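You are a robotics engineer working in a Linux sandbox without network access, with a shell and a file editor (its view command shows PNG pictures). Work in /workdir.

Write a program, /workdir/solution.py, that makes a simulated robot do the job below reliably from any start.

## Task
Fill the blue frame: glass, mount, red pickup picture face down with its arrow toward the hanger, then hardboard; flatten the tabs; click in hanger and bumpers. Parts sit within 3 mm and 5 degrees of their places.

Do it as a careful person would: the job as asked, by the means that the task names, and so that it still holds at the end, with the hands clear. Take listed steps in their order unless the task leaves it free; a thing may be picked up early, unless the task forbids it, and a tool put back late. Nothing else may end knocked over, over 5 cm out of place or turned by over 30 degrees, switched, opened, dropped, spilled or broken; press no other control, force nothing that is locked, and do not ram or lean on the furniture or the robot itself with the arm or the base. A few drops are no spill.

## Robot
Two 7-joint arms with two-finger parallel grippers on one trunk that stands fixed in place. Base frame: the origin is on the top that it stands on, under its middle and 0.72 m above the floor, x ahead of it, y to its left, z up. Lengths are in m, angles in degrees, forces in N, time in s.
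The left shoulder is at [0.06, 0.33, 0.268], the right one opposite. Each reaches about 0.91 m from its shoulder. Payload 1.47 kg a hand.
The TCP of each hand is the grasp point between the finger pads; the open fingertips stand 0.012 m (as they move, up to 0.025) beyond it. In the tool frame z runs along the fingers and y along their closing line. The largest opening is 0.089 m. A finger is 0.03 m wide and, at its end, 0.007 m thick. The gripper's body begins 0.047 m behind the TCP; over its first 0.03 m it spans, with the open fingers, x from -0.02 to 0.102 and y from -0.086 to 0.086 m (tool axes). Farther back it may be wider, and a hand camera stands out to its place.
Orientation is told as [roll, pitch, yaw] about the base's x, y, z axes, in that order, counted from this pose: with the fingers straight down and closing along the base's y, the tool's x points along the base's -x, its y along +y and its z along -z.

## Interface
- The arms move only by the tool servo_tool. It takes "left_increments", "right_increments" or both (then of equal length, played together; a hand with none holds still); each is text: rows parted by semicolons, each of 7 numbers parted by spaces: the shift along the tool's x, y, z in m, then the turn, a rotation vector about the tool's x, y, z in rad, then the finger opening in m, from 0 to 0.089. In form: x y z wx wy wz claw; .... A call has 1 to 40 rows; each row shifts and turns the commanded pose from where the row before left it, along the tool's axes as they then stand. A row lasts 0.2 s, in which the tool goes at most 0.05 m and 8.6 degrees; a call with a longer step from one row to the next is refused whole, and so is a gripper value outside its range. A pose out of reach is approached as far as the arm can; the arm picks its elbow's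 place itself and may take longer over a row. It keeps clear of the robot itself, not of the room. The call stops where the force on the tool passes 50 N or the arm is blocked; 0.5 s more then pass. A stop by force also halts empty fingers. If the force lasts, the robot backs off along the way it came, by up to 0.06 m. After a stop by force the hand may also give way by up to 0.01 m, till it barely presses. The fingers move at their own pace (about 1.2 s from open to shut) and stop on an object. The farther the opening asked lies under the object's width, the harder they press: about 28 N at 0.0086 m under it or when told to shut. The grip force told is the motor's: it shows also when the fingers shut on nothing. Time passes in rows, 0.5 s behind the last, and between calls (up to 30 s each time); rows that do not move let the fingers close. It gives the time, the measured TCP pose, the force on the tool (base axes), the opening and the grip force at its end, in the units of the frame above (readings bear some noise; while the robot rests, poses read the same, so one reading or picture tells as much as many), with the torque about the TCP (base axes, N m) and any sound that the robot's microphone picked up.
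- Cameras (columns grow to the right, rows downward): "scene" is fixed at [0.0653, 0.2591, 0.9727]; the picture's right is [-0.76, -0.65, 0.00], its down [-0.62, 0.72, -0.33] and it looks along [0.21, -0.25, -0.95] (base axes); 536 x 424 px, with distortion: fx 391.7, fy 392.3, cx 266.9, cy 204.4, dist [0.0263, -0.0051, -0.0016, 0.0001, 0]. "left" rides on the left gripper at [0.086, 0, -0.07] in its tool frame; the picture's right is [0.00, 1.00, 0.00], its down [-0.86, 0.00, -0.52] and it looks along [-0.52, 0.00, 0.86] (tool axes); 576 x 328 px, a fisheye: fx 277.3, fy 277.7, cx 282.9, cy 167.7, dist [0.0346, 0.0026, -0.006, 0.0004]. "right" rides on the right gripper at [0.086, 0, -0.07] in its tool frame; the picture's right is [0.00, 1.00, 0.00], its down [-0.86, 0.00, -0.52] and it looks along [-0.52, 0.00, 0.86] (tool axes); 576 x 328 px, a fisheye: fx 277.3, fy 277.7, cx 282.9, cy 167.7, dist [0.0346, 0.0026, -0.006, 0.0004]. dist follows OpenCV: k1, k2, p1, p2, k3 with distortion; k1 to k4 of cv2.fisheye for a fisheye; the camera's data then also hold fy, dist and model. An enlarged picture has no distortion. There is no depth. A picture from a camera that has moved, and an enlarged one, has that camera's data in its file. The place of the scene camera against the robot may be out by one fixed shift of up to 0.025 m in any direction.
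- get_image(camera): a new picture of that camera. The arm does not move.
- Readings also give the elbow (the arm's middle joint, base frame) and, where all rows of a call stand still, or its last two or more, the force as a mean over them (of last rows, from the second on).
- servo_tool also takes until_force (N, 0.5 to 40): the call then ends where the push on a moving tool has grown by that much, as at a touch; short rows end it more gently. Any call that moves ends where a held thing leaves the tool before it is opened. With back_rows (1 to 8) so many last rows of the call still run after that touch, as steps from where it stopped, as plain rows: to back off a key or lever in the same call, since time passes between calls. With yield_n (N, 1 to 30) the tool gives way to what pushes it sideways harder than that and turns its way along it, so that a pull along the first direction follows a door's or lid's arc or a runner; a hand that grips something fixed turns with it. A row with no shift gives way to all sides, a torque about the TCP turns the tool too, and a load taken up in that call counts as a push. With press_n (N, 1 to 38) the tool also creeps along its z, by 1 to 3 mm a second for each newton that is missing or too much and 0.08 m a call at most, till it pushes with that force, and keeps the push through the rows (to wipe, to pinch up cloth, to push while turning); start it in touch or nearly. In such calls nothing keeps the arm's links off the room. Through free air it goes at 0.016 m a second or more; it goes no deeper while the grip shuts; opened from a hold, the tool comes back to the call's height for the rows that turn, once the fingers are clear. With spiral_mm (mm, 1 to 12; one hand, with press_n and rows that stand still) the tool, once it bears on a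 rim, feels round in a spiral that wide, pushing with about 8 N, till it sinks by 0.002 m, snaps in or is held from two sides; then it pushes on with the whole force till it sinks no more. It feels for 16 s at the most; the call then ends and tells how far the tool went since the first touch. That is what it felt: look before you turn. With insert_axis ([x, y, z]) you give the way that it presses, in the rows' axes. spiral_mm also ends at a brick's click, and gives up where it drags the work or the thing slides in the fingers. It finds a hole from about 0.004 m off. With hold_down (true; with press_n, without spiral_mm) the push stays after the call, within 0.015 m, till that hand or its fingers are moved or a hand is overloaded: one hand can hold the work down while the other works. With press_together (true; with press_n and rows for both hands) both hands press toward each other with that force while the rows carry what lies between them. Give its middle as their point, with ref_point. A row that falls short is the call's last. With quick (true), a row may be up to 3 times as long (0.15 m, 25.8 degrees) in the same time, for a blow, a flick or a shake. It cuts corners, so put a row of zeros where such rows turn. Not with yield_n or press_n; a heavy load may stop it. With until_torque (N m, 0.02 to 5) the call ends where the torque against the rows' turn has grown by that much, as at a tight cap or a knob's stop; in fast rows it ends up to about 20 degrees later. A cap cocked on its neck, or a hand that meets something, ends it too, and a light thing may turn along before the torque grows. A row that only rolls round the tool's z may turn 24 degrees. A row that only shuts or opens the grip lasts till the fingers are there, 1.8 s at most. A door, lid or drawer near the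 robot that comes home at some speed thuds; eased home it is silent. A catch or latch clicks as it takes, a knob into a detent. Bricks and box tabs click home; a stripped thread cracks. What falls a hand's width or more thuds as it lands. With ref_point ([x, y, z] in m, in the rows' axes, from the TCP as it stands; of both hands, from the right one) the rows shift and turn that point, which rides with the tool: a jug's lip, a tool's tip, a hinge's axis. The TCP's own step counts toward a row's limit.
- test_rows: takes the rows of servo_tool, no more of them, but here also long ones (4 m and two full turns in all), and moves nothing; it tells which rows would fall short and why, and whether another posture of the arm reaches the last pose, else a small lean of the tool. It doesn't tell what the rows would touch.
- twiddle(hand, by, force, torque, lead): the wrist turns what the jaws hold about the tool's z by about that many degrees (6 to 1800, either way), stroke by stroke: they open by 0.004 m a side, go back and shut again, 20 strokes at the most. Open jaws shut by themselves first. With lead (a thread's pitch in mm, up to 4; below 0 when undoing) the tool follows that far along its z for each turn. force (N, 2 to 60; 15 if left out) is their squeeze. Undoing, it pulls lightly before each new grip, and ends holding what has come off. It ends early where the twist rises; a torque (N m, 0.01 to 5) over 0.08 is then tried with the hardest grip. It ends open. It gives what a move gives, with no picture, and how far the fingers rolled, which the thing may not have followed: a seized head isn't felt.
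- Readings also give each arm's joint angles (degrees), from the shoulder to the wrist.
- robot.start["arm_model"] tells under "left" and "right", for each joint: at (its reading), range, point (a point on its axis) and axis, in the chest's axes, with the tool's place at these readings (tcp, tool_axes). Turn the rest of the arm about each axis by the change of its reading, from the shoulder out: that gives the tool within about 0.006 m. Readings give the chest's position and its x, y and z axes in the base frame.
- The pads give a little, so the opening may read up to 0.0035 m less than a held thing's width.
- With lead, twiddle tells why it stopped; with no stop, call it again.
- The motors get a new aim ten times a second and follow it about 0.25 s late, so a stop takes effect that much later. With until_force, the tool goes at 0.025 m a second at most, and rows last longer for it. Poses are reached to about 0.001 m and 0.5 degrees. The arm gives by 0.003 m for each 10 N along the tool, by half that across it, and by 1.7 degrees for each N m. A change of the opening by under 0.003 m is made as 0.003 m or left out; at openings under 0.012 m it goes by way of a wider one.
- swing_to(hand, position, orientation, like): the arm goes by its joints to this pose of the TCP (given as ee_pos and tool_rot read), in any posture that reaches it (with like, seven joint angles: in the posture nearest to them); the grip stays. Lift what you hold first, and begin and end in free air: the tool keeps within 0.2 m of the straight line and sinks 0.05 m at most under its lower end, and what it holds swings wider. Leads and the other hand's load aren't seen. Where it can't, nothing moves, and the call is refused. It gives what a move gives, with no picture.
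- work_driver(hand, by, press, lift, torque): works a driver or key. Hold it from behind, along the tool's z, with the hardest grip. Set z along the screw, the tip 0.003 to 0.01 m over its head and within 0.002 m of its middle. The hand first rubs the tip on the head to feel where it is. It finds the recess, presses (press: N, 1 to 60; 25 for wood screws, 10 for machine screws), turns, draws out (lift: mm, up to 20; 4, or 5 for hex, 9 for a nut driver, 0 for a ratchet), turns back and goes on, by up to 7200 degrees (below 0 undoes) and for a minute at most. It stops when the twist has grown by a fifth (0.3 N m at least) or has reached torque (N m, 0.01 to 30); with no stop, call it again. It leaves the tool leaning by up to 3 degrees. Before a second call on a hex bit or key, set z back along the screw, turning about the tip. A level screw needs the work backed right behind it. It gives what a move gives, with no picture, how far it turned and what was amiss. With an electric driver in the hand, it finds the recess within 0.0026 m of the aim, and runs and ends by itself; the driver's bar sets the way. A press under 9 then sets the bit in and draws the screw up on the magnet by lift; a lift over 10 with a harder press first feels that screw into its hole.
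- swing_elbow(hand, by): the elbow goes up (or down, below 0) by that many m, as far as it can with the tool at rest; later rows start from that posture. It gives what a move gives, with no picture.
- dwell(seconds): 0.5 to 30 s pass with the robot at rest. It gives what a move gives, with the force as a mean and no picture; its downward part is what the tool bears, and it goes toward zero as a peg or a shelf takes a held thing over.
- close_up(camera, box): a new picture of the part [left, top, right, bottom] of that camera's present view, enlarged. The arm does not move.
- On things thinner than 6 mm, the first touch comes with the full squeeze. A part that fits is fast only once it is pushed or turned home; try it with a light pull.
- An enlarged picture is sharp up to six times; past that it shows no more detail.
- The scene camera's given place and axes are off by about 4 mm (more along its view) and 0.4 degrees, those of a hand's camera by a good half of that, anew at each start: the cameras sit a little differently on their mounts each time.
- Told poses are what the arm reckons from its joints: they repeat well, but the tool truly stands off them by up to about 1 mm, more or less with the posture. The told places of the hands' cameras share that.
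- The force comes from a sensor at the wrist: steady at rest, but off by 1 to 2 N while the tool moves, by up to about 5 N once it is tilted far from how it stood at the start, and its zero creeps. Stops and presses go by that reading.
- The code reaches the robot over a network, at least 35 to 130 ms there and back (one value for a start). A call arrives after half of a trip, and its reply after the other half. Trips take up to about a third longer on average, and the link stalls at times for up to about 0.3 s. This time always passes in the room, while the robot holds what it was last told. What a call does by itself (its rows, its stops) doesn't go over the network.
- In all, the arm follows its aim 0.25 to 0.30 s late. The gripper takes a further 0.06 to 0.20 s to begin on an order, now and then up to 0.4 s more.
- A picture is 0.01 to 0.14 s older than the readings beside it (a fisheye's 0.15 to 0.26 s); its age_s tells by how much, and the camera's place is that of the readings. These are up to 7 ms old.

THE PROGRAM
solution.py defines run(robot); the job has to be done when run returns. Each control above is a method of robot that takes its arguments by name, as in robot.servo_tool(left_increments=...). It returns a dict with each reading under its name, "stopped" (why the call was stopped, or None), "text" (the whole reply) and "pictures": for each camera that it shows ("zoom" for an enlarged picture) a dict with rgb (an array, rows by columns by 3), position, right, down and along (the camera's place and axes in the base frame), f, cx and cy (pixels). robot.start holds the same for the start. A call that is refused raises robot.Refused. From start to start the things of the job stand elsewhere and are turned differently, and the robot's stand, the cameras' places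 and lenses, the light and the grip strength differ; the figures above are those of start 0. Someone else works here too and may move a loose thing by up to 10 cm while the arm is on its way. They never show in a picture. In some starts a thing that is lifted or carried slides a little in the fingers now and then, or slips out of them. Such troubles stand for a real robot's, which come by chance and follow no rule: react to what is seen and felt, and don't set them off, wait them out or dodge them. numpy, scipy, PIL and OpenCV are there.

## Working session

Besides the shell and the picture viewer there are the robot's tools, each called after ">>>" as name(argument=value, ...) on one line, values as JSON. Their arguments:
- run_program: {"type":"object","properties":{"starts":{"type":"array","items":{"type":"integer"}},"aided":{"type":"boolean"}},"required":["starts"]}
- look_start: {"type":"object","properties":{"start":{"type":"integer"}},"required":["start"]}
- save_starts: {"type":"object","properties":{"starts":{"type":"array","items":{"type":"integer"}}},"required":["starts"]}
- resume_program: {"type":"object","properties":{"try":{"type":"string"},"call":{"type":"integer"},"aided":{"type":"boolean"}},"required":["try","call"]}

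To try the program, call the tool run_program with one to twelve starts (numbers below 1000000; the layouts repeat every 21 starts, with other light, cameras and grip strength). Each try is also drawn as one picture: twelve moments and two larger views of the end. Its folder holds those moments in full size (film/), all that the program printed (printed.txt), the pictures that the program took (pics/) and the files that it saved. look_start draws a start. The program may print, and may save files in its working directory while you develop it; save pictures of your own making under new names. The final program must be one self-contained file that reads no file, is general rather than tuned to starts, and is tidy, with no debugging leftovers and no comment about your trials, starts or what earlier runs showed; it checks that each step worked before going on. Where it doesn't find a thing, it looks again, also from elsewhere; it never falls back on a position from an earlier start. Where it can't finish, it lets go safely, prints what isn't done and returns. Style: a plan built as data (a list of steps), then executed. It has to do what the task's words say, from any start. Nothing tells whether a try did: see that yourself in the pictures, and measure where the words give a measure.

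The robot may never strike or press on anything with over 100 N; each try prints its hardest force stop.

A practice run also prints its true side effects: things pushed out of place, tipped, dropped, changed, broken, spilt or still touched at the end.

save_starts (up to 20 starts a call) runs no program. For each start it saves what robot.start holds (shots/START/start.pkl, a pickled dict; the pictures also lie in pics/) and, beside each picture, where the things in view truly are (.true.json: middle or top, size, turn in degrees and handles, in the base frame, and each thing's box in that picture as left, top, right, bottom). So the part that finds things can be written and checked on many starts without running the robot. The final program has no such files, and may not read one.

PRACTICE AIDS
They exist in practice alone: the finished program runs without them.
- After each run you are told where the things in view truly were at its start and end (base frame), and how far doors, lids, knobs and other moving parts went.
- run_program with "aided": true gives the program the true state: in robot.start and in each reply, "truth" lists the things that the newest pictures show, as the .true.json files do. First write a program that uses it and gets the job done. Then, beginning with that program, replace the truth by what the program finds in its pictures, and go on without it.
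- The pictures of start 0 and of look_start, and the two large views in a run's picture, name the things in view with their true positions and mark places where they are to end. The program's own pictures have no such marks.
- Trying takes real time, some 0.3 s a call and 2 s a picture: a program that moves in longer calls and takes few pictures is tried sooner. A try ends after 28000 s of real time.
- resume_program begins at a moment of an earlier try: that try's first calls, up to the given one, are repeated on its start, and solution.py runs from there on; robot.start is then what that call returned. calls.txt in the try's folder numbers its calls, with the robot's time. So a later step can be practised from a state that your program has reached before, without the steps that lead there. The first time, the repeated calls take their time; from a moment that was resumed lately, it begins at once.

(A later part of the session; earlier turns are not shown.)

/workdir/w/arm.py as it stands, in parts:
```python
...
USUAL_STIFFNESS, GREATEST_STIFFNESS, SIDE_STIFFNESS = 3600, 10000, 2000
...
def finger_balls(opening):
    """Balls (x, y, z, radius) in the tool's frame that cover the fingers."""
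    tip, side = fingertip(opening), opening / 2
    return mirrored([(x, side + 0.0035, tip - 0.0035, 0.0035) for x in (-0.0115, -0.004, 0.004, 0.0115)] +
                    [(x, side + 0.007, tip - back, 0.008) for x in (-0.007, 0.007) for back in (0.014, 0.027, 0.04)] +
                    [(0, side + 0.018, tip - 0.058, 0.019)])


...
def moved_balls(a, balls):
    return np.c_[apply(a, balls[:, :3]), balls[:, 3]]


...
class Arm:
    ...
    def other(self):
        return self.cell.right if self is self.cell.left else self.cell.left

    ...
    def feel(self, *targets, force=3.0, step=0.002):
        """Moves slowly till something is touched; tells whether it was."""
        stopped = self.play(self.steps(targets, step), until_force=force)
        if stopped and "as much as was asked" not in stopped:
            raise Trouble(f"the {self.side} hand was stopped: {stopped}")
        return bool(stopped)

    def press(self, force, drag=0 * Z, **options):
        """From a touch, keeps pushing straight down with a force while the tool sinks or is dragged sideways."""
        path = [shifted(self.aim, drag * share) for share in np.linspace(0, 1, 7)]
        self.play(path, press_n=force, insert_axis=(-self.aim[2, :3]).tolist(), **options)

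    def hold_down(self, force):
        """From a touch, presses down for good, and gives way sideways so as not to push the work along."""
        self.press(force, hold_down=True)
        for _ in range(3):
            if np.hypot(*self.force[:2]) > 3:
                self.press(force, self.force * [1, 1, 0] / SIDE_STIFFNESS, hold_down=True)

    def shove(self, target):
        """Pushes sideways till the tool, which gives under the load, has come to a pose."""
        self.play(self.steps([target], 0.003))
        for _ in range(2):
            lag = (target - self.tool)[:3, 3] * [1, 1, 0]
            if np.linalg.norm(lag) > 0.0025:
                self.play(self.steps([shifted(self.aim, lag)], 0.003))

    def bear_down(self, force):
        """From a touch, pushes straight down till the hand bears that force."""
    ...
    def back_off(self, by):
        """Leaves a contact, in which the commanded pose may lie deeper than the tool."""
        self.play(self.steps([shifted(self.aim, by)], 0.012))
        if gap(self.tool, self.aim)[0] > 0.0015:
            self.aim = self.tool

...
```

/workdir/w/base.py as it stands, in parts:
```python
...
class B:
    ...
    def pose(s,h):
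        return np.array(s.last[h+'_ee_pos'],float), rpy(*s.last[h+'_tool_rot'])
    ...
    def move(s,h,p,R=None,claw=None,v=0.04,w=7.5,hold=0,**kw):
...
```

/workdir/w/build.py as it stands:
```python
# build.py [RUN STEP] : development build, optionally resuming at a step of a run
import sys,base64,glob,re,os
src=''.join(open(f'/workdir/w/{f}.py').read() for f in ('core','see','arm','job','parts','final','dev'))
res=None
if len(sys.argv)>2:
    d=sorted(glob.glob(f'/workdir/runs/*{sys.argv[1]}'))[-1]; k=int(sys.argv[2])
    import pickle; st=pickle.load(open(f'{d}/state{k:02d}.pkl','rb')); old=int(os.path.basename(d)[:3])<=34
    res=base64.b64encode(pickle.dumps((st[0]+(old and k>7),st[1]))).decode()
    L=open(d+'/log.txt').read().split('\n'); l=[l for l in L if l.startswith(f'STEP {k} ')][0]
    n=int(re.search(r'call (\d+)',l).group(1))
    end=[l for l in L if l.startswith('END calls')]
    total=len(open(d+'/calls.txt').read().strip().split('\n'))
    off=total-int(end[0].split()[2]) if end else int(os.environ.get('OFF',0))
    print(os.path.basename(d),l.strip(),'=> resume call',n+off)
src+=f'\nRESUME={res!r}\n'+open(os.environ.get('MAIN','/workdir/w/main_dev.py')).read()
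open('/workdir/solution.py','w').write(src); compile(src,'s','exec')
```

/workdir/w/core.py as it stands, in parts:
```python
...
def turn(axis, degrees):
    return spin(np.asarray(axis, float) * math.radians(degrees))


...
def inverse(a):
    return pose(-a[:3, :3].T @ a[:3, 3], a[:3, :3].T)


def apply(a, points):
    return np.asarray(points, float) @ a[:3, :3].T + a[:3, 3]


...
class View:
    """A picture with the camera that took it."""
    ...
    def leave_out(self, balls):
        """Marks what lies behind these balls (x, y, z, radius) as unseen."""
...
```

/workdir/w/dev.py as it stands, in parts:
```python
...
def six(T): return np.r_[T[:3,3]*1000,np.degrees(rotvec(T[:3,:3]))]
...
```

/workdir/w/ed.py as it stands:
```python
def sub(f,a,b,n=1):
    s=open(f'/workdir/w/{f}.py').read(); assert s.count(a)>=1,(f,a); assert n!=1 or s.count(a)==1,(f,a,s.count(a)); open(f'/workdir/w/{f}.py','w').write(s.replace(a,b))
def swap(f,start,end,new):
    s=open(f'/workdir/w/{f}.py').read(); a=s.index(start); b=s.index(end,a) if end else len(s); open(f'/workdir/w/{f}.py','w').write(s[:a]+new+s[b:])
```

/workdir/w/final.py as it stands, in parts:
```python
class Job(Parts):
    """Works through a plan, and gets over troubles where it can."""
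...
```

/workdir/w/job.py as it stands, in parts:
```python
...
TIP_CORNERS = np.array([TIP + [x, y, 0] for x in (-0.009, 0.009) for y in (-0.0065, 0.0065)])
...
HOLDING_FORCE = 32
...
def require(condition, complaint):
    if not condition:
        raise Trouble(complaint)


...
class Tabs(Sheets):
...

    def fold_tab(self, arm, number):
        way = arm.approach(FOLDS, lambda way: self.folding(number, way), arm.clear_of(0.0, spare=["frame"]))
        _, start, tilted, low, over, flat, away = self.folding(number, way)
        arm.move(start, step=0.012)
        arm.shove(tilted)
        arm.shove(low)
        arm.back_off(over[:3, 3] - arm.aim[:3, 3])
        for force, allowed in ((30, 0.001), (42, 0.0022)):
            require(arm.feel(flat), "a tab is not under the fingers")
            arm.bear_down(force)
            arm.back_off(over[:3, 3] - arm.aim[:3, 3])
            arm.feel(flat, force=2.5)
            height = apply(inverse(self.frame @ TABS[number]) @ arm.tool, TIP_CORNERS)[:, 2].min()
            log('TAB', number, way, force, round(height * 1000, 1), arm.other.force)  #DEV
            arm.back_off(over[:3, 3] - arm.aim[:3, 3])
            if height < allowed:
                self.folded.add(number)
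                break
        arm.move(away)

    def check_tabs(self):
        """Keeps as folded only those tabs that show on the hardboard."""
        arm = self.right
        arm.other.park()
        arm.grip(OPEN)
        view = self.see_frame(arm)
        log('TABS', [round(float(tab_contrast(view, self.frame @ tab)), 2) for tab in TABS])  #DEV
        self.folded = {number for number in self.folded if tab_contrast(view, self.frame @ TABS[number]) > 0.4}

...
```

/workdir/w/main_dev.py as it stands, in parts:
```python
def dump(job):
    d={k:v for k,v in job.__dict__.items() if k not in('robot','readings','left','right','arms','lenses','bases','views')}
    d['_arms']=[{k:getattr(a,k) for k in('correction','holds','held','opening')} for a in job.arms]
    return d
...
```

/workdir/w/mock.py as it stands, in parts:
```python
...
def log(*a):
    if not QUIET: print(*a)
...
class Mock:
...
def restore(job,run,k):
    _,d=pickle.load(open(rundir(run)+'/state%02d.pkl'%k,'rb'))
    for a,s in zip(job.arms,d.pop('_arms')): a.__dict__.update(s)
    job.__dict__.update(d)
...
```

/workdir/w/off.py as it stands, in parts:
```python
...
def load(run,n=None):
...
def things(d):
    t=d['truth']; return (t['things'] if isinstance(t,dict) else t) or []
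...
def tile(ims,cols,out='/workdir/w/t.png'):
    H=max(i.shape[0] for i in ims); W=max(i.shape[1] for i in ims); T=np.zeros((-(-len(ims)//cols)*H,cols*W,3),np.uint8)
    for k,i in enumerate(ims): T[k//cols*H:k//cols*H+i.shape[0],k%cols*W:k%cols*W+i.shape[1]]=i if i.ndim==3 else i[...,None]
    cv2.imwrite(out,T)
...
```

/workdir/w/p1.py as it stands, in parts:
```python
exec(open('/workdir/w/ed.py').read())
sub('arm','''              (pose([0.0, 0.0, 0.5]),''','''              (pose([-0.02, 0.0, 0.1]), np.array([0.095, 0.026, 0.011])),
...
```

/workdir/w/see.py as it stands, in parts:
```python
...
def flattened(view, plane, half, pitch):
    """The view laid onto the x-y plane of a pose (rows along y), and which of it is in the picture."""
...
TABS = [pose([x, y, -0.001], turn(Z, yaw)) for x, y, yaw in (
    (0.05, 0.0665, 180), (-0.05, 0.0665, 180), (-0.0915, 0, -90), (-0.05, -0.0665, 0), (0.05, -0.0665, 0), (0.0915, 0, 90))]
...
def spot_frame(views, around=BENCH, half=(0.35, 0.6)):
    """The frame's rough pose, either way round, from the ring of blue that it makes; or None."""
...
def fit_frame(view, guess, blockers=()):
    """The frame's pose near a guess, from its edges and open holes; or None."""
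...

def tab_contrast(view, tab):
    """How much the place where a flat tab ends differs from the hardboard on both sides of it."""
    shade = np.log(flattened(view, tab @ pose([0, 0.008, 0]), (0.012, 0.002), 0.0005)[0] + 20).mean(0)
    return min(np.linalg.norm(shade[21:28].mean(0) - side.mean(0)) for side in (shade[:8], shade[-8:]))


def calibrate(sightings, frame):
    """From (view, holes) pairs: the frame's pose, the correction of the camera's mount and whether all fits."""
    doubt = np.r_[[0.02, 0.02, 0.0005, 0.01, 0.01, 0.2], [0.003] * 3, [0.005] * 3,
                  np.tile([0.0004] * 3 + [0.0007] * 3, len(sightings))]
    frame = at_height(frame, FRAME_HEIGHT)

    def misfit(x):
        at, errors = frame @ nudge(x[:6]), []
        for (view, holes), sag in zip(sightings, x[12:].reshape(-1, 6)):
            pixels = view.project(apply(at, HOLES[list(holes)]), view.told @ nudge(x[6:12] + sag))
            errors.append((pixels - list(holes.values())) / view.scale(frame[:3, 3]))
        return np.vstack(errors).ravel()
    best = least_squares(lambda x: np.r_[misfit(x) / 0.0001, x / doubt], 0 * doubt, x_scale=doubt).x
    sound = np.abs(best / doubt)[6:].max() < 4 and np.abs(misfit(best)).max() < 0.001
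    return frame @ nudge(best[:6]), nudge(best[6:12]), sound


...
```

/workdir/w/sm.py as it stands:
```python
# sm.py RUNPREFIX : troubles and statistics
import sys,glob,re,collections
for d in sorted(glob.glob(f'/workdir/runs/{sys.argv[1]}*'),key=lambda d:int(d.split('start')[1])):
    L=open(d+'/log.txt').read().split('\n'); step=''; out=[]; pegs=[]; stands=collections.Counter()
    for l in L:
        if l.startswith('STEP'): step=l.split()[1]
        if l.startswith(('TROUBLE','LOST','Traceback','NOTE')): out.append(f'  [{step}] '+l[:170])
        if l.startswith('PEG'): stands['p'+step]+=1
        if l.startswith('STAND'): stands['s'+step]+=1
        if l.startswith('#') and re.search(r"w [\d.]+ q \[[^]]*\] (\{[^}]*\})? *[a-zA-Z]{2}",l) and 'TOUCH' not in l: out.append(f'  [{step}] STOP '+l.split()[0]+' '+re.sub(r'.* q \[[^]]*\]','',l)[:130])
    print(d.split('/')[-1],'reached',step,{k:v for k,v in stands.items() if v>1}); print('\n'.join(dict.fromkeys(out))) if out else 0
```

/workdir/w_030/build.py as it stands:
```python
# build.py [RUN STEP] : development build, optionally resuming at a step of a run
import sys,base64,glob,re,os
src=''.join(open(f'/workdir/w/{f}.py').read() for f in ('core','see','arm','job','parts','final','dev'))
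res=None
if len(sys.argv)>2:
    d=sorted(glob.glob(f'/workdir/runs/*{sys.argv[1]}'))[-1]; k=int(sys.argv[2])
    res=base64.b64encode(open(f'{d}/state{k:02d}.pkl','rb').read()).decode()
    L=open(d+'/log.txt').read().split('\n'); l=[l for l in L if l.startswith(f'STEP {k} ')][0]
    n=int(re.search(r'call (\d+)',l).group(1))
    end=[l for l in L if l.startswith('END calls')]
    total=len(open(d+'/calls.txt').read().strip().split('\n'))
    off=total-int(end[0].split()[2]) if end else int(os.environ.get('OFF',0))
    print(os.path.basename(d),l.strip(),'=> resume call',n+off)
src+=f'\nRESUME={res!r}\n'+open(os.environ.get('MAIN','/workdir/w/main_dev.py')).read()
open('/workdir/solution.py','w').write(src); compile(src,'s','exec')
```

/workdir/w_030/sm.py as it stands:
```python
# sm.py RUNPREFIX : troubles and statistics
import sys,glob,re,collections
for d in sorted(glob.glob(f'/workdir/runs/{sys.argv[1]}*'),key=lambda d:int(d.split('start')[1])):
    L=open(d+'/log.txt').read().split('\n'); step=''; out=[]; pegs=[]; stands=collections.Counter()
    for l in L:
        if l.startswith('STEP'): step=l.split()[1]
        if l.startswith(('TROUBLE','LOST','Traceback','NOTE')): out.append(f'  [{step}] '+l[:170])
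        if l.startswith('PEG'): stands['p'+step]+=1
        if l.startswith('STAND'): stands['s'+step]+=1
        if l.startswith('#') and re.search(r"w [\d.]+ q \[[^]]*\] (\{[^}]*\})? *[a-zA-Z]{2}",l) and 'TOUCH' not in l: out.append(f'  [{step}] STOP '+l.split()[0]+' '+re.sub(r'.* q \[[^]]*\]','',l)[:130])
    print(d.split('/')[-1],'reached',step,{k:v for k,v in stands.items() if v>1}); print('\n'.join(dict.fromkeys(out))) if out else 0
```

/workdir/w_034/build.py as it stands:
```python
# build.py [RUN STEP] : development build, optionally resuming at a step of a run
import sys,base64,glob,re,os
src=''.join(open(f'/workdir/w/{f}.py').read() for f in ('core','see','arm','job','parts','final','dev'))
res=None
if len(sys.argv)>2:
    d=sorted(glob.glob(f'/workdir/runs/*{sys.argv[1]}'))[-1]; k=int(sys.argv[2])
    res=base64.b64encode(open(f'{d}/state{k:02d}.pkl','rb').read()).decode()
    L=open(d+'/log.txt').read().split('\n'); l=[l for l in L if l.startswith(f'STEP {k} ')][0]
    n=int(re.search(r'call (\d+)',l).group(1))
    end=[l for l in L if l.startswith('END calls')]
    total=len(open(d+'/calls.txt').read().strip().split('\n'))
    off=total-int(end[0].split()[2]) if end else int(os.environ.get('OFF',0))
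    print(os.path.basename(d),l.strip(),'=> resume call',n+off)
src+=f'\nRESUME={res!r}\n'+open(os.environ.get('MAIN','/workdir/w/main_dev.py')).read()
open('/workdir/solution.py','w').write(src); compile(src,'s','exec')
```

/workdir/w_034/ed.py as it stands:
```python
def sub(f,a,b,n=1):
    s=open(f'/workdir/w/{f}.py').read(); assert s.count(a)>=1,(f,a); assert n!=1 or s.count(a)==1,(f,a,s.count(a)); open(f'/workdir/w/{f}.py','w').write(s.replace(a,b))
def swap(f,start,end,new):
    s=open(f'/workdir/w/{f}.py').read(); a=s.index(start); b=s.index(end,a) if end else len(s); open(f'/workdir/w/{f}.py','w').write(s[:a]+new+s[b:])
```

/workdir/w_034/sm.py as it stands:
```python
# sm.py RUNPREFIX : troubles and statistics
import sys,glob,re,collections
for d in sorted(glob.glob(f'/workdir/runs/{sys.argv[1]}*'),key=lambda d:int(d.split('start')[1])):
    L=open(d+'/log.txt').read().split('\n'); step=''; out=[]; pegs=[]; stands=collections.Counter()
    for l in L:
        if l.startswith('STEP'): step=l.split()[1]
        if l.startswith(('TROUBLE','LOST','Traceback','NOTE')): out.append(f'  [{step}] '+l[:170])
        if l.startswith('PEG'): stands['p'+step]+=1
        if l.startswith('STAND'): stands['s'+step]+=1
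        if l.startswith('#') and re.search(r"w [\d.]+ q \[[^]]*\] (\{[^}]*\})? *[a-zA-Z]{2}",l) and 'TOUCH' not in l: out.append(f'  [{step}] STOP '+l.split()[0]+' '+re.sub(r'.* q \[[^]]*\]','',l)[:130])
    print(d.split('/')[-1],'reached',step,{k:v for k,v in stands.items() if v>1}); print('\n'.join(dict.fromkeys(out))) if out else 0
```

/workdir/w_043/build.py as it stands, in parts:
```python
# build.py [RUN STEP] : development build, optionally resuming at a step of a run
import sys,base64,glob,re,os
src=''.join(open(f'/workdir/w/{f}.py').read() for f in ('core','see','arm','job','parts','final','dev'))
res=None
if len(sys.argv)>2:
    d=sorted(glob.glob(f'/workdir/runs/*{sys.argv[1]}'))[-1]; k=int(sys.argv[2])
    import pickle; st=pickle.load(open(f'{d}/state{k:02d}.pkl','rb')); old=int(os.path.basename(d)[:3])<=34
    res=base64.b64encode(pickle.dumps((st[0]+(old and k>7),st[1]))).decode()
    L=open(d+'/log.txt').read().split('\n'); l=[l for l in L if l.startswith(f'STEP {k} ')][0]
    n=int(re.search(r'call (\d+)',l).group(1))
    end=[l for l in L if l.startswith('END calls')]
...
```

```bash
cd /workdir && python w/sm.py 050 && awk '/^STEP 10/{f=1} /^STEP 11/{f=0} f' runs/050_start218/log.txt | sed -e 's/ q \[[^]]*\]//' -e "s/, 'insert_axis.*\]//" -e 's/ w [0-9.]* / /' -e "s/'until_force'/uf/" | tr -s ' ' | cut -c1-150 | head -150
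```

```text
050_start211 reached 16 {}
050_start218 reached 14 {}
  [10] STOP #271  {'press_n': 32, 'insert_axis': [-0.001745328365898309, -0.3436591711621017, 0.9390928217727322], 'hold_down': True} stopped in ro
  [10] STOP #293   stopped in row 2 (right hand): the force on the tool passed its limit at 71 N (the readings are from after the stop); the comman
  [10] TROUBLE not all tabs lie flat call 338 ['flatten_tabs', 'require']
  [10] STOP #355  {'press_n': 32, 'insert_axis': [-0.0017453283658983086, -0.34201962239933303, 0.9396911895525639], 'hold_down': True} stopped in 
  [10] TROUBLE not all tabs lie flat call 424 ['flatten_tabs', 'require']
  [12] TROUBLE the bumper is no longer there call 568 ['click_in', 'fetch_part', 'pick_part', 'with_either_arm', '<lambda>', 'take', 'require']
  [14] TROUBLE the left hand finds no free way call 697 ['click_in', 'insert', 'approach']
  [14] TROUBLE the left hand finds no free way call 699 ['click_in', 'insert', 'approach']
  [14] TROUBLE the left hand finds no free way call 721 ['click_in', 'insert', 'approach']
  [14] TROUBLE the left hand finds no free way call 743 ['click_in', 'insert', 'approach']
  [14] TROUBLE the left hand finds no free way call 765 ['click_in', 'insert', 'approach']
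  [14] TROUBLE the left hand finds no free way call 787 ['click_in', 'insert', 'approach']
STEP 10 flatten the tabs call 187 t 341.2
#188 345 sw l [430.2 379.4 330.1] [ 0 0 -180] F [ 0.3 -0.1 -0.1] 
#189 348 sw r [217. 42.1 224. ] [ 0 20 -180] F [ 0.1 0.3 -0.3] 
#190 pic right [140, 0, 431, 291] flatten the tabs
TABS [0.0, 0.02, 0.04, 0.02, 0.03, 0.08]
#191 351 se r [217.4 41.9 224.1] [ 0 20 -180] F [ 0.2 0.2 -0.3] 
#192 353 sw r [256.5 -24.6 93.1] [-20 0 180] F [ 0.3 0.7 -0.1] 
#194 354 se r [257.1 -24. 54.7] [-20 0 180] F [ 0.3 0. -0.5] 
#195 357 se r [257. -24.5 41.7] [-20 0 180] F [0. 0.3 0.7] {uf: 3.0} TOUCH 
#196 359 se r [257.8 -23.3 40.3] [-20 0 180] F [-5.5 -8.3 30.9] {'press_n': 32, 'hold_down': True} 
#197 361 se r [257.8 -23.4 40.2] [-21 0 180] F [-0.3 -2.8 31.4] {'press_n': 32, 'hold_down': True} 
#198 365 sw l [151.3 60.9 76.1] [ 15 0 -73] F [0.3 0.2 0.3] 
#200 366 se l [152.2 60.6 52.2] [ 15 0 -72] F [ 0.1 0.4 -0.1] 
#201 368 se l [171.2 66.8 52.1] [ 15 0 -73] F [-8.9 -3.7 -1.9] 
#202 369 se l [173.4 67.2 52. ] [ 15 0 -73] F [-9.5 -3.1 -1.1] 
#203 370 se l [181.3 69.6 50.1] [ 15 0 -73] F [-6.6 -1.8 3.2] 
#204 371 se l [183.2 70.7 53.1] [ 15 0 -72] F [-0.1 -0.1 -0.1] 
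#205 372 se l [183. 70.2 51. ] [ 15 0 -72] F [-0.1 -0.2 0.2] {uf: 3.0} TOUCH 
#206 373 se l [182.6 69.3 49.2] [ 15 0 -72] F [-0.6 1.2 7.5] 
#207 374 se l [183.3 69.2 45.8] [ 15 0 -72] F [0.5 2.3 9.2] 
#208 375 se l [183.9 69.1 43.5] [ 15 0 -72] F [ 2.8 3.9 14.2] 
#209 376 se l [183.8 69.3 42.2] [ 15 0 -72] F [ 1.6 6.7 22.3] 
#210 377 se l [183.7 69.2 42.1] [ 16 0 -72] F [ 1.3 9.2 28.8] 
#211 378 se l [183.2 71.9 52.9] [ 15 0 -72] F [0.3 0.2 0.2] 
#212 380 se l [183. 71.3 43.5] [ 15 0 -72] F [0.2 0.3 0.7] {uf: 2.5} TOUCH 
TAB 3 (0, 0, 15) 30 -1.0 [-0.6 -0.7 30.2]
#213 381 se l [183.6 70.9 53.4] [ 15 0 -72] F [-0.2 0.2 -0.1] 
#214 382 se l [183.5 70.1 76.2] [ 15 0 -72] F [ 0.1 -0.1 0.2] 
#215 385 sw l [326.9 116.8 179.3] [ 0 0 108] F [ 0. 0.4 -0.1] 
#217 387 se l [327.6 116.5 79.2] [ 0 0 108] F [-0.2 0.3 -0.4] 
#219 388 se l [326.8 116.6 55.1] [ 0 0 108] F [0. 0.1 0.1] 
#220 390 se l [307.8 110.6 55.1] [ 0 0 108] F [ 7.1 3.7 -2.5] 
#221 391 se l [305.4 109.3 56.1] [ 0 0 108] F [ 6.1 3.3 -0.7] 
#222 392 se l [298.8 106.8 53.3] [ 0 0 108] F [5.8 2.4 1.7] 
#223 393 se l [293.1 105.4 52.5] [ 0 0 108] F [2.2 0.2 2.2] 
#224 394 se l [296. 106.9 52.3] [ 0 0 108] F [0.4 0.1 2.6] 
#225 395 se l [296.1 106.7 56.2] [ 0 0 108] F [ 0.1 -0.2 0.1] 
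#226 396 se l [296.5 106.6 52.8] [ 0 0 108] F [ 0.5 -0.1 0. ] {uf: 3.0} TOUCH 
#227 397 se l [296.9 105.8 51.3] [ 0 0 108] F [0.2 1.2 6.6] 
#228 398 se l [296. 105.5 47.1] [ 0 0 108] F [-1.4 0.5 7.2] 
#229 399 se l [295.6 105.3 43.5] [ 0 0 108] F [-3.6 -0.4 9.2] 
#230 400 se l [295.7 105.3 43.2] [ 0 0 108] F [-7. 3.3 21.1] 
#231 401 se l [295.8 105.2 43.1] [ 0 0 108] F [-8.6 4.6 26.6] 
#232 402 se l [295.8 105.2 43.1] [ 0 0 108] F [-9.5 5.6 29.6] 
#233 403 se l [294.6 106.2 55.6] [ 0 0 108] F [0. 0.1 0. ] 
#234 406 se l [295.1 105.9 43.3] [ 0 0 108] F [0.1 0.1 0.5] {uf: 2.5} TOUCH 
TAB 1 (0, 0, 0) 30 -0.5 [ 0.7 -2.1 32.9]
#235 406 se l [295.8 106.9 55.5] [ 0 0 108] F [-0.1 0. -0.3] 
#236 407 se l [295.7 106.7 78.8] [ 0 0 108] F [ 0. 0.1 -0.2] 
#237 410 sw l [223.4 150.4 118.8] [ 0 0 -162] F [ 0.5 0. -0.3] 
#239 411 se l [222.6 150.7 78.5] [ 0 0 -163] F [ 0.1 0.1 -0.5] 
#241 412 se l [223.1 150.7 54.9] [ 0 0 -163] F [-0.1 0. 0.1] 
#242 414 se l [227.8 132.2 54. ] [ -1 0 -162] F [-2.3 9.2 2.4] 
#243 416 se l [228.9 129.3 53. ] [ -1 0 -163] F [-4.5 9.3 2.2] 
#244 417 se l [231.9 121.3 50.5] [ -1 0 -162] F [-2.1 5.7 3.3] 
#245 418 se l [234.3 116.3 50.3] [ 0 0 -163] F [-0.4 0.2 -0.3] 
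#246 418 se l [232.7 119.1 51.6] [ 0 0 -162] F [ 0. 0. -0.3] 
#247 419 se l [233.2 118.3 56.3] [ 0 0 -163] F [ 0. 0.2 -0.3] 
#248 421 se l [232.8 119.2 50.1] [ 0 0 -162] F [-0.3 0.7 0.9] {uf: 3.0} TOUCH 
#249 422 se l [233.2 118.4 48.3] [ 0 0 -163] F [-2.5 2.2 7.8] 
#250 423 se l [233.3 117.6 44.1] [ 0 0 -163] F [-2. 1.4 8.6] 
#251 425 se l [233.4 117.4 42.9] [ 0 0 -163] F [-3.8 4.2 16.5] 
#252 426 se l [233.4 117.4 42.8] [ 0 0 -163] F [-6.3 7.3 25.6] 
#253 426 se l [233.5 117.3 42.7] [ 0 0 -163] F [-7. 8.4 28.6] 
#254 427 se l [233.7 118.7 56. ] [ 0 0 -162] F [ 0.1 0.1 -0.2] 
#255 430 se l [233.1 118.7 43.1] [ 0 0 -163] F [0.1 0.3 0.6] {uf: 2.5} TOUCH 
TAB 2 (0, 0, 0) 30 -0.7 [ 0.8 -1.8 32.6]
#256 431 se l [232.7 118.9 56. ] [ 0 0 -163] F [ 0.1 0.1 -0.3] 
#257 431 se l [233.4 119.5 78.9] [ 0 0 -162] F [ 0.1 -0.1 -0.4] 
#258 433 se r [253.3 -28.8 86.3] [-20 0 180] F [ 0.3 0.2 -0.6] 
#259 436 sw l [429.8 380.5 329.9] [ 0 0 -180] F [ 0.2 0. -0.2] 
#260 438 se r [253.9 -28.8 86.4] [ -20 0 -180] F [ 0.2 0.4 -0.5] 
#261 440 sw r [217.7 41.6 225. ] [ 0 20 180] F [ 0.1 0.4 -0.5] 
#262 pic right [140, 0, 430, 290] flatten the tabs
TABS [0.02, 1.78, 2.06, 2.1, 0.01, 0.08]
#263 443 sw r [ 429.9 -379.9 330.1] [ 0 0 -180] F [ 0.4 0.3 -0.2] 
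#264 445 se r [ 430.1 -379.5 330. ] [ 0 0 -180] F [ 0.2 0.3 -0.2] 
#265 447 sw l [258. 108.7 133.3] [ 20 0 180] F [-0.1 -0.1 -0.4] 
#267 448 se l [258.6 109. 93.7] [ 20 0 180] F [-0.1 0.1 -0.3] 
#269 449 se l [258.7 108.6 55.2] [ 20 0 180] F [-0.1 0.1 -0.3] 
#270 452 se l [259.1 108.4 41.8] [ 20 0 180] F [0.5 0.2 0.6] {uf: 3.0} TOUCH 
#271 453 se l [259.1 108.6 41.1] [ 21 0 180] F [-0.7 0.7 2.7] {'press_n': 32, 'hold_down': True} stopped in row 4 (left hand): the force on the tool p
#272 457 sw r [291.4 -66. 78.1] [ 0 0 17] F [-0.1 0.5 -0.3] 
#274 458 se r [291.3 -66.9 54.2] [ 0 0 17] F [-0.1 0.6 -0.3] 
#275 460 se r [284.9 -44.4 54.2] [ 0 0 17] F [ 0.4 -2. -0.2] 
#276 461 se r [282.9 -35.5 52.8] [ 0 0 17] F [ 2.2 -4. 3.4] 
#277 462 se r [281.5 -35. 55.2] [ 0 0 17] F [ 0.4 -0.3 -1.1] 
#278 464 se r [282.5 -34.4 52.8] [ 0 0 17] F [0. 0.1 0. ] {uf: 3.0} TOUCH 
#279 465 se r [283. -35.1 51.2] [ 0 0 17] F [ 0.3 -4.5 7.7] 
#280 466 se r [283.1 -35.1 51. ] [ 0 0 17] F [-2.1 -7.4 17.2] 
#281 467 se r [282.7 -34.4 50.7] [ 0 0 17] F [-4.9 -8.7 24.6] 
#282 468 se r [282.3 -32.8 50.9] [ 0 0 17] F [-6.9 -7.5 26.5] 
#283 469 se r [282.4 -32.3 50.8] [ 1 0 17] F [-7.5 -5.9 27. ] 
#284 469 se r [282.1 -31.8 50.9] [ 1 0 18] F [-8.3 -5.7 29.7] 
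#285 470 se r [281. -35.1 55.7] [ 0 0 17] F [-0.1 0.6 -0.2] 
#286 472 se r [281. -34.5 51.3] [ 0 0 17] F [-0.2 0.3 0.2] {uf: 2.5} TOUCH 
TAB 5 (0, 0, 0) 30 7.7 [ 0.1 -0.1 -0.6]
#287 473 se r [282.4 -34.9 55.6] [ 0 0 17] F [ 0. 0.6 -0.4] 
#288 474 se r [282.5 -34.9 51.4] [ 0 0 17] F [0.1 0.3 0.2] {uf: 3.0} TOUCH 
#289 475 se r [282.8 -34.5 51.2] [ 0 0 17] F [-2.1 -3.9 11.9] 
#290 476 se r [282.6 -33.3 51. ] [ 0 0 18] F [-5.4 -3.9 18.3] 
#291 477 se r [281.6 -30.1 49.8] [ 1 0 18] F [-9.1 0.6 22. ] 
#292 478 se r [281.1 -27.5 48.7] [ 1 -1 18] F [-10.6 4.4 22.9] 
#293 479 se r [283. -30. 44.6] [ 1 0 18] F [-0.1 0. 0.2] stopped in row 2 (right hand): the force on the tool passed its limit at 71 N (the readings a
#294 480 se r [281.9 -34.8 54.8] [ 1 0 18] F [ 0. 0.6 -0.6] 
#295 482 se r [281.9 -34.7 44.3] [ 0 0 18] F [0. 0.3 0.1] {uf: 2.5} TOUCH 
TAB 5 (0, 0, 0) 42 0.6 [ 0.2 -0.1 -0.6]
#296 483 se r [281.7 -35.1 55.8] [ 0 0 18] F [ 0.1 0.3 -0.5] 
#297 484 se r [282.2 -35. 78.5] [ 0 0 17] F [ 0.1 0.5 -0.6] 
#298 487 sw r [187.5 -32.4 78.1] [ 0 0 -72] F [ 0.4 0.5 -0.5] 
#300 488 se r [187.5 -31.7 54.3] [ 0 0 -72] F [ 0.1 0.5 -0.4] 
#301 490 se r [210.4 -24.5 54.2] [ 0 0 -72] F [ 0. 0.8 -0.3] 
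#302 492 se r [219.5 -22.3 50.2] [ 0 0 -72] F [ 0.3 0.5 -0.7] 
#303 492 se r [219.3 -22.5 55.5] [ 0 0 -72] F [ 0.1 0.4 -0.3] 
#304 495 se r [219.4 -22. 41.9] [ 0 0 -72] F [0.1 0.5 0.2] {uf: 3.0} TOUCH 
#305 496 se r [219.4 -21.9 41.7] [ 0 0 -72] F [-1.9 -3.4 10.2] 
#306 497 se r [220.1 -21.1 41.4] [ 0 0 -72] F [-3.3 -6.5 20.3] 
#307 498 se r [220.3 -20.8 41.3] [ 0 0 -72] F [-4.9 -7.7 27.5] 
#308 499 se r [220.4 -20.6 41.3] [ 0 0 -72] F [-4.6 -7.6 27.3] 
#309 500 se r [220.5 -20.4 41.2] [ 0 0 -72] F [-3.6 -8.2 29.4] 
#310 501 se r [219.6 -21.7 55.9] [ 0 0 -72] F [ 0.2 0.1 -0.5] 
#311 503 se r [219.6 -21.8 42. ] [ 0 0 -72] F [-0.2 0.4 0.4] {uf: 2.5} TOUCH 
TAB 4 (0, 0, 0) 30 -1.6 [ 0.1 0.1 -0.6]
#312 504 se r [219.4 -22.2 55.6] [ 0 0 -72] F [ 0.1 0.4 -0.6] 
#313 505 se r [219.6 -22.7 78.6] [ 0 0 -73] F [ 0.2 0.6 -0.5] 
#314 506 se r [218.7 -22.4 178.3] [ 0 0 -73] F [-0.1 0.2 -0.2] 
#315 510 sw r [357.7 21.9 78.9] [ 0 0 107] F [ 0.1 0.2 -0.3] 
#317 512 se r [357.6 21.2 54.2] [ 0 0 107] F [ 0.2 0.4 -0.4] 
#318 514 se r [335.3 14.2 54.8] [ 0 0 107] F [ 0.1 0.4 -0.5] 
#319 515 se r [326.1 11.9 51. ] [ 0 0 107] F [ 0.3 0.3 -0.5] 
#320 516 se r [325.7 11.5 56.5] [ 0 0 107] F [ 0.2 0.4 -0.5] 
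#321 518 se r [326. 12. 41.9] [ 0 0 107] F [0.1 0.3 0.3] {uf: 3.0} TOUCH 
#322 520 se r [326.3 12.4 41.7] [ 0 0 107] F [-2.2 -3.4 10.8] 
#323 521 se r [326.4 12.5 41.5] [ 0 0 108] F [-4.2 -4.2 17. ] 
#324 522 se r [326.8 12.7 41.4] [ 0 0 108] F [-6.1 -6.8 23.9] 
#325 522 se r [327.1 12.8 41.5] [ 0 0 108] F [-6.1 -7.7 27.6] 
#326 523 se r [327.3 13. 41.5] [ 0 0 108] F [-7.1 -8.6 30.1] 
#327 524 se r [325.9 11.2 55.6] [ 0 0 107] F [ 0.1 0.3 -0.4] 
#328 527 se r [326.1 12.1 41.9] [ 0 0 107] F [0.2 0.4 0.2] {uf: 2.5} TOUCH 
TAB 0 (0, 0, 0) 30 -1.8 [ 0.3 0.1 -0.7]
#329 528 se r [325.8 10.3 55.4] [ 0 0 107] F [ 0. 0.5 -0.6] 
#330 529 se r [325.7 10.6 78.1] [ 0 0 107] F [ 0. 0.2 -0.4] 
#331 530 se l [257.9 109.8 101.9] [ 21 0 180] F [-0.2 0.3 -0.6] 
#332 533 sw l [430.3 379.3 330.1] [ 0 0 180] F [ 0.1 0.1 -0.5] 
#333 535 se r [325.6 10.4 78.6] [ 0 0 107] F [ 0.2 0.4 -0.4] 
#334 536 sw r [216.9 42.3 225.2] [ 0 20 -180] F [-0.4 0.5 0.1] 
#335 pic right [139, 0, 429, 290] flatten the tabs
#336 pic right flatten the tabs
#337 539 sw r [225.7 91.2 223.8] [ 0 20 130] F [ 0.1 0.4 -0.4] 
#338 pic right [138, 0, 429, 291] flatten the tabs
```

```bash
cd /workdir && cat > w/z12.py <<'E'
exec(open('/workdir/w/mock.py').read())
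rows=[]
for d in sorted(glob.glob('/workdir/runs/04[23467]*')+glob.glob('/workdir/runs/05*')):
    run=os.path.basename(d)
    if not os.path.exists(d+'/log.txt') or not os.path.exists(d+'/state10.pkl'): continue
    st=pickle.load(open(d+'/start.pkl','rb')); L=open(d+'/log.txt').read().split('\n'); frame=None
    for i,l in enumerate(L):
        if l.startswith('TABS'):
            n=int(L[i-1].split()[0][1:]); p=load(run,[n])[0]
            job=Job(Mock(st,p['read'])); restore(job,run,10); job.readings=dict(job.readings,**p['read']); a=getattr(job,p['camera'])
            v=View(p['pic'],a.correction).leave_out(moved_balls(a.tool, finger_balls(a.width)))
            frame=job.frame if frame is None else frame
            f=fit_frame(v,frame)
            if f is None:
                r=spot_frame([v],frame,(.2,.2)); f=fit_frame(v,r if r[:3,1]@frame[:3,1]>0 else r@pose(rotation=turn(Z,180)))
            if f is None: print('lost',run,n); continue
            frame=f
            for k,tab in enumerate(TABS):
                T=frame@tab; tr=[t['now'] for t in things(p) if 'tab' in t['name'] and np.linalg.norm(np.array(t['pivot'])-T[:3,3])<0.006]
                rows.append((run,n,k,tr[0] if tr else None,flattened(v,T@pose([0,0.008,0]),(0.012,0.012),0.0005)[0]))
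pickle.dump(rows,open('/workdir/w/tabs.pkl','wb'))
print(collections.Counter(None if r[3] is None else round(r[3]/10)*10 for r in rows))
E
python w/z12.py && cat > w/z13.py <<'E'
exec(open('/workdir/w/off.py').read())
rows=pickle.load(open('/workdir/w/tabs.pkl','rb'))
def con(c,y,h=1,w=2):
    r=int(round(24+(y-8)*2)); s=np.log(c[r-h:r+h+1]+20).mean(0)
    return max(min(np.linalg.norm(s[m-w:m+w+1].mean(0)-side.mean(0)) for side in (s[:8],s[-8:])) for m in (22,24,26))
flat=[r for r in rows if r[3] is not None and r[3]<3]; mid=[r for r in rows if r[3] is not None and 3<=r[3]<90]
print('flat',len(flat))
for y in (8,10,11,12,13): print(y,np.percentile([con(r[4],y) for r in flat],[0,1,5,50]))
for r in mid: print(r[:4],[round(con(r[4],y),2) for y in (8,10,11,12,13)])
unk=[r for r in rows if r[3] is None and con(r[4],8)>0.4]; print(len(unk),[(r[:3],round(con(r[4],11),2)) for r in sorted(unk,key=lambda r:con(r[4],11))[:8]])
sel=sorted(flat,key=lambda r:con(r[4],11))[:6]+sorted(unk,key=lambda r:con(r[4],11))[:6]
tile([cv2.resize(r[4][:,:,::-1].astype(np.uint8),None,fx=3,fy=3) for r in sel],6)
E
python w/z13.py
```

```text
Counter({0: 414, 100: 409, None: 12, 50: 7, 60: 4, 20: 3, 70: 3})
flat 413
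8 [1.3  1.37 1.51 1.96]
10 [1.34 1.39 1.51 1.97]
11 [1.35 1.41 1.53 1.96]
12 [1.37 1.4  1.52 1.97]
13 [1.38 1.43 1.53 1.96]
('043_start117', 310, 5, 62.2) [np.float32(0.09), np.float32(0.09), np.float32(0.02), np.float32(0.02), np.float32(0.04)]
('043_start117', 312, 5, 62.2) [np.float32(0.09), np.float32(0.05), np.float32(0.02), np.float32(0.02), np.float32(0.01)]
('043_start117', 342, 5, 61.5) [np.float32(0.11), np.float32(0.07), np.float32(0.01), np.float32(0.02), np.float32(0.02)]
('043_start117', 344, 5, 61.5) [np.float32(0.11), np.float32(0.05), np.float32(0.02), np.float32(0.01), np.float32(0.04)]
('043_start117', 381, 5, 22.7) [np.float32(2.27), np.float32(2.19), np.float32(2.26), np.float32(1.94), np.float32(0.75)]
('043_start117', 388, 5, 22.7) [np.float32(2.18), np.float32(2.23), np.float32(2.2), np.float32(1.98), np.float32(0.84)]
('043_start117', 390, 5, 22.7) [np.float32(2.29), np.float32(2.25), np.float32(2.25), np.float32(1.95), np.float32(0.78)]
('043_start117', 418, 5, 3.2) [np.float32(2.14), np.float32(2.12), np.float32(2.12), np.float32(2.11), np.float32(2.16)]
('050_start218', 338, 5, 47.5) [np.float32(1.49), np.float32(0.42), np.float32(0.24), np.float32(0.12), np.float32(0.03)]
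('050_start218', 344, 5, 47.5) [np.float32(1.03), np.float32(0.5), np.float32(0.26), np.float32(0.12), np.float32(0.05)]
('050_start218', 346, 5, 47.5) [np.float32(1.15), np.float32(0.47), np.float32(0.21), np.float32(0.1), np.float32(0.02)]
('050_start218', 424, 4, 69.9) [np.float32(0.08), np.float32(0.05), np.float32(0.03), np.float32(0.03), np.float32(0.03)]
('050_start218', 424, 5, 47.5) [np.float32(1.49), np.float32(0.4), np.float32(0.17), np.float32(0.05), np.float32(0.07)]
('050_start218', 430, 4, 69.9) [np.float32(0.06), np.float32(0.05), np.float32(0.01), np.float32(0.03), np.float32(0.04)]
('050_start218', 430, 5, 47.5) [np.float32(0.88), np.float32(0.33), np.float32(0.12), np.float32(0.03), np.float32(0.08)]
('050_start218', 432, 4, 69.9) [np.float32(0.04), np.float32(0.04), np.float32(0.04), np.float32(0.01), np.float32(0.01)]
('050_start218', 432, 5, 47.5) [np.float32(0.94), np.float32(0.28), np.float32(0.16), np.float32(0.04), np.float32(0.05)]
('050_start218', 488, 5, 47.5) [np.float32(1.02), np.float32(0.26), np.float32(0.11), np.float32(0.04), np.float32(0.06)]
12 [(('043_start108', 308, 0), np.float32(1.55)), (('043_start112', 314, 0), np.float32(1.61)), (('043_start108', 308, 1), np.float32(1.67)), (('043_start112', 314, 1), np.float32(1.68)), (('043_start108', 308, 5), np.float32(1.82)), (('043_start112', 314, 5), np.float32(1.82)), (('043_start108', 308, 2), np.float32(1.98)), (('043_start112', 314, 2), np.float32(2.0))]
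```

View /workdir/w/t.png

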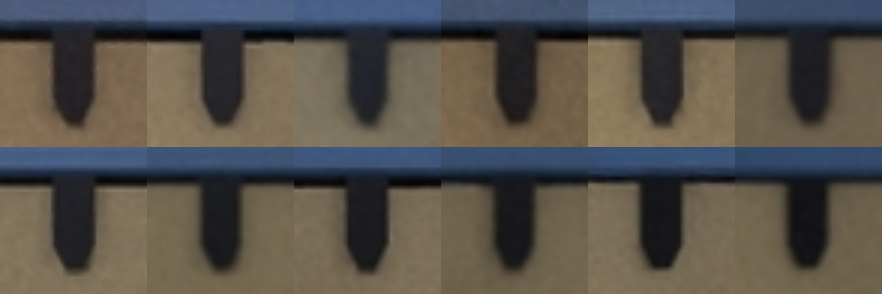

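```bash
cd /workdir && cat > w/e20.py <<'E'
exec(open('/workdir/w/ed.py').read())
swap('see','def tab_contrast','def calibrate','''def tab_shows(view, tab):
    """Tells whether a tab stands out from the hardboard over the whole length that it has when flat."""
    def contrast(inward):
        shade = np.log(flattened(view, tab @ pose([0, inward, 0]), (0.012, 0.0005), 0.0005)[0] + 20).mean(0)
        return max(min(np.linalg.norm(shade[first:first + 5].mean(0) - side.mean(0)) for side in (shade[:8], shade[-8:]))
                   for first in (20, 22, 24))
    return contrast(0.013) > max(0.3, 0.6 * contrast(0.008))


''')
sub('job',"[round(float(tab_contrast(view, self.frame @ tab)), 2) for tab in TABS])","[int(tab_shows(view, self.frame @ tab)) for tab in TABS], six(self.frame))")
sub('job',"tab_contrast(view, self.frame @ TABS[number]) > 0.4}","tab_shows(view, self.frame @ TABS[number])}")
swap('arm','        self.press(force, hold_down=True)\n','    def shove','''        self.bear_down(force)
        for _ in range(4):
            self.press(force, self.force * [1, 1, 0] / SIDE_STIFFNESS, hold_down=True)
            if np.hypot(*self.force[:2]) < 3 or self.force[2] < force / 2:
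                break

''')
sub('job','''        arm.move(start, step=0.012)
        arm.shove(tilted)
        arm.shove(low)
        arm.back_off(over[:3, 3] - arm.aim[:3, 3])
        for force, allowed in ((30, 0.001), (42, 0.0022)):
            require(arm.feel(flat), "a tab is not under the fingers")
            arm.bear_down(force)
            arm.back_off(over[:3, 3] - arm.aim[:3, 3])
            arm.feel(flat, force=2.5)
            height = apply(inverse(self.frame @ TABS[number]) @ arm.tool, TIP_CORNERS)[:, 2].min()
            log('TAB', number, way, force, round(height * 1000, 1), arm.other.force)  #DEV
            arm.back_off(over[:3, 3] - arm.aim[:3, 3])
            if height < allowed:
                self.folded.add(number)
                break
        arm.move(away)
''','''        arm.move(start, step=0.012)
        require(arm.other.force[2] > HOLDING_FORCE / 2, "the frame is not held down")
        arm.shove(tilted)
        arm.shove(low)
        arm.back_off(over[:3, 3] - arm.aim[:3, 3])
        for force, allowed in ((30, 0.001), (42, 0.0022)):
            require(arm.feel(flat), "a tab is not under the fingers")
            arm.bear_down(24)
            require(height() < 0.005, "a tab does not give")
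            arm.bear_down(force)
            arm.back_off(over[:3, 3] - arm.aim[:3, 3])
            arm.feel(flat, force=2.5)
            log('TAB', number, way, force, round(height() * 1000, 1), arm.other.force)  #DEV
            if height() < allowed:
                self.folded.add(number)
            arm.back_off(over[:3, 3] - arm.aim[:3, 3])
            if number in self.folded:
                break
        arm.move(away)
''')
sub('job','''    def fold_tab(self, arm, number):
''','''    def fold_tab(self, arm, number):
        """Pushes a tab over, presses it down, and feels whether it stays flat."""
        def height():
            return apply(inverse(self.frame @ TABS[number]) @ arm.tool, TIP_CORNERS)[:, 2].min()
''')
E
python w/e20.py; for f in runs/04[467]*/log.txt; do python - $f <<'E'
import sys,re
L=open(sys.argv[1]).read().split('\n'); out=[]
for i,l in enumerate(L):
    if l.startswith('TAB ') and ') 30 ' in l:
        def zf(l):
            m=re.search(r'se . \[([^]]*)\].* F \[([^]]*)\]',l); return float(m.group(1).split()[2]),float(m.group(2).split()[2])
        z0=zf(L[i-1])[0]-float(re.search(r'\) 30 (\S+)',l).group(1)); j=i-3; F=[]
        while 'TOUCH' not in L[j]: F.append(zf(L[j])); j-=1
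        out.append(max([f for z,f in F if z-z0>4]+[0]))
if out: print(sys.argv[1][5:17],out)
E
done; MAIN=w/x5.py python w/build.py 050_start218 10; cat w/x5.py
```

```text
046_start126 [0, 0]
046_start127 [0, 0, 0, 0, 0, 7.6]
046_start129 [0, 0, 0, 0, 0, 7.5]
046_start136 [0, 0, 0, 0, 0, 0]
046_start139 [0, 0, 0, 0, 0, 0]
046_start144 [0, 0, 0, 0, 0, 0]
046_start145 [0, 0, 0, 0, 0, 0]
047_start126 [4.7, 8.0, 4.3, 4.5, 6.9, 10.5]
047_start138 [6.6, 6.7, 6.1, 5.4, 4.6, 0]
047_start142 [7.8, 8.8, 5.7, 4.6, 4.7, 6.8]
047_start143 [5.5, 9.4, 5.0, 0, 6.4, 5.4]
047_start147 [8.0, 7.6, 6.2, 4.8, 3.9, 10.3]
047_start153 [4.3, 4.0, 8.3, 5.6, 4.2, 5.8]
047_start159 [6.9, 8.4, 4.4, 7.2, 5.3, 0]
047_start163 [6.5, 8.1, 3.9, 3.0, 6.8, 7.8]
047_start164 [4.3, 0, 7.1, 8.0, 6.0, 6.6]
047_start166 [5.6, 7.1, 6.1, 4.6, 6.7, 4.6]
050_start218 STEP 10 flatten the tabs call 187 t 341.2 => resume call 187
def run(robot):
    import base64
    robot=Spy(robot); job=Job(robot)
    first,d=pickle.loads(base64.b64decode(RESUME))
    for a,s in zip(job.arms,d.pop('_arms')): a.__dict__.update(s)
    job.__dict__.update(d)
    print(job.attempt(Job.flatten_tabs))
```

>>> resume_program(try="050_start218", call=187, aided=true)

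```text
start 218: the program ran to its end; ended at 543 s after 158 calls; force stops 0; side effects: none; picture: runs/051_start218/film.png
truly, at the start (base frame, m): blue frame middle [0.257, 0.042, 0.011], turned 108.0 degrees; glass pane middle [0.332, 0.285, 0.069], turned 90.0 degrees; window mount middle [0.294, 0.285, 0.069], turned 90.0 degrees; red pickup picture middle [0.256, 0.285, 0.069], turned 90.0 degrees; small hardboard back middle [0.218, 0.285, 0.069], turned 90.0 degrees; wall bumper middle [0.356, -0.145, 0.008], turned -139.0 degrees; wall bumper middle [0.28, -0.369, 0.008], turned -67.0 degrees; wall bumper middle [0.396, -0.19, 0.008], turned 101.0 degrees; wall bumper middle [0.399, -0.232, 0.008], turned -173.0 degrees; brass hanger middle [0.169, -0.224, 0.006], turned -127.0 degrees; near right steel tab middle [0.307, 0.11, 0.026], turned to 100.0 degrees (shut 0.0, open 100.0); right steel tab middle [0.229, 0.13, 0.026], turned to 100.0 degrees (shut 0.0, open 100.0); left steel tab middle [0.285, -0.047, 0.026], turned to 100.0 degrees (shut 0.0, open 100.0); near left steel tab middle [0.337, 0.015, 0.026], turned to 100.0 degrees (shut 0.0, open 100.0); far right steel tab middle [0.177, 0.069, 0.026], turned to 100.0 degrees (shut 0.0, open 100.0); far left steel tab middle [0.208, -0.026, 0.026], turned to 100.0 degrees (shut 0.0, open 100.0)
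truly, at the end (base frame, m): blue frame middle [0.258, 0.042, 0.011], turned 107.0 degrees; glass pane middle [0.257, 0.043, 0.011], turned 108.0 degrees; red pickup picture middle [0.257, 0.041, 0.014], turned 107.0 degrees; small hardboard back middle [0.256, 0.042, 0.016], turned 107.0 degrees; wall bumper middle [0.356, -0.145, 0.008], turned -139.0 degrees; wall bumper middle [0.28, -0.369, 0.008], turned -67.0 degrees; wall bumper middle [0.396, -0.19, 0.008], turned 101.0 degrees; wall bumper middle [0.399, -0.232, 0.008], turned -173.0 degrees; brass hanger middle [0.169, -0.224, 0.006], turned -127.0 degrees; far right steel tab middle [0.186, 0.072, 0.019], turned to -0.0 degrees (shut 0.0, open 100.0); far left steel tab middle [0.216, -0.024, 0.019], turned to -0.0 degrees (shut 0.0, open 100.0); right steel tab middle [0.233, 0.122, 0.019], turned to -0.0 degrees (shut 0.0, open 100.0); left steel tab middle [0.283, -0.038, 0.019], turned to -0.0 degrees (shut 0.0, open 100.0); near right steel tab middle [0.299, 0.107, 0.019], turned to -0.0 degrees (shut 0.0, open 100.0); near left steel tab middle [0.329, 0.012, 0.019], turned to -0.0 degrees (shut 0.0, open 100.0); rag middle [0.005, -0.14, 0.002], its own corners [[0.096, -0.243, 0.001], [0.115, -0.214, 0.003], [-0.101, -0.205, 0.004], [-0.112, -0.21, 0.001]], 50% lying open
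truly, parts that move: near right steel tab turns from 0 (shut) to 100 (open) degrees: 100 at the start, -0 to 100 on the way, -0 at the end; right steel tab turns from 0 (shut) to 100 (open) degrees: 100 at the start, -0 to 100 on the way, -0 at the end; left steel tab turns from 0 (shut) to 100 (open) degrees: 100 at the start, -0 to 100 on the way, -0 at the end; near left steel tab turns from 0 (shut) to 100 (open) degrees: 100 at the start, -0 to 100 on the way, -0 at the end; far right steel tab turns from 0 (shut) to 100 (open) degrees: 100 at the start, -0 to 100 on the way, -0 at the end; far left steel tab turns from 0 (shut) to 100 (open) degrees: 100 at the start, -0 to 100 on the way, -0 at the end
None
```

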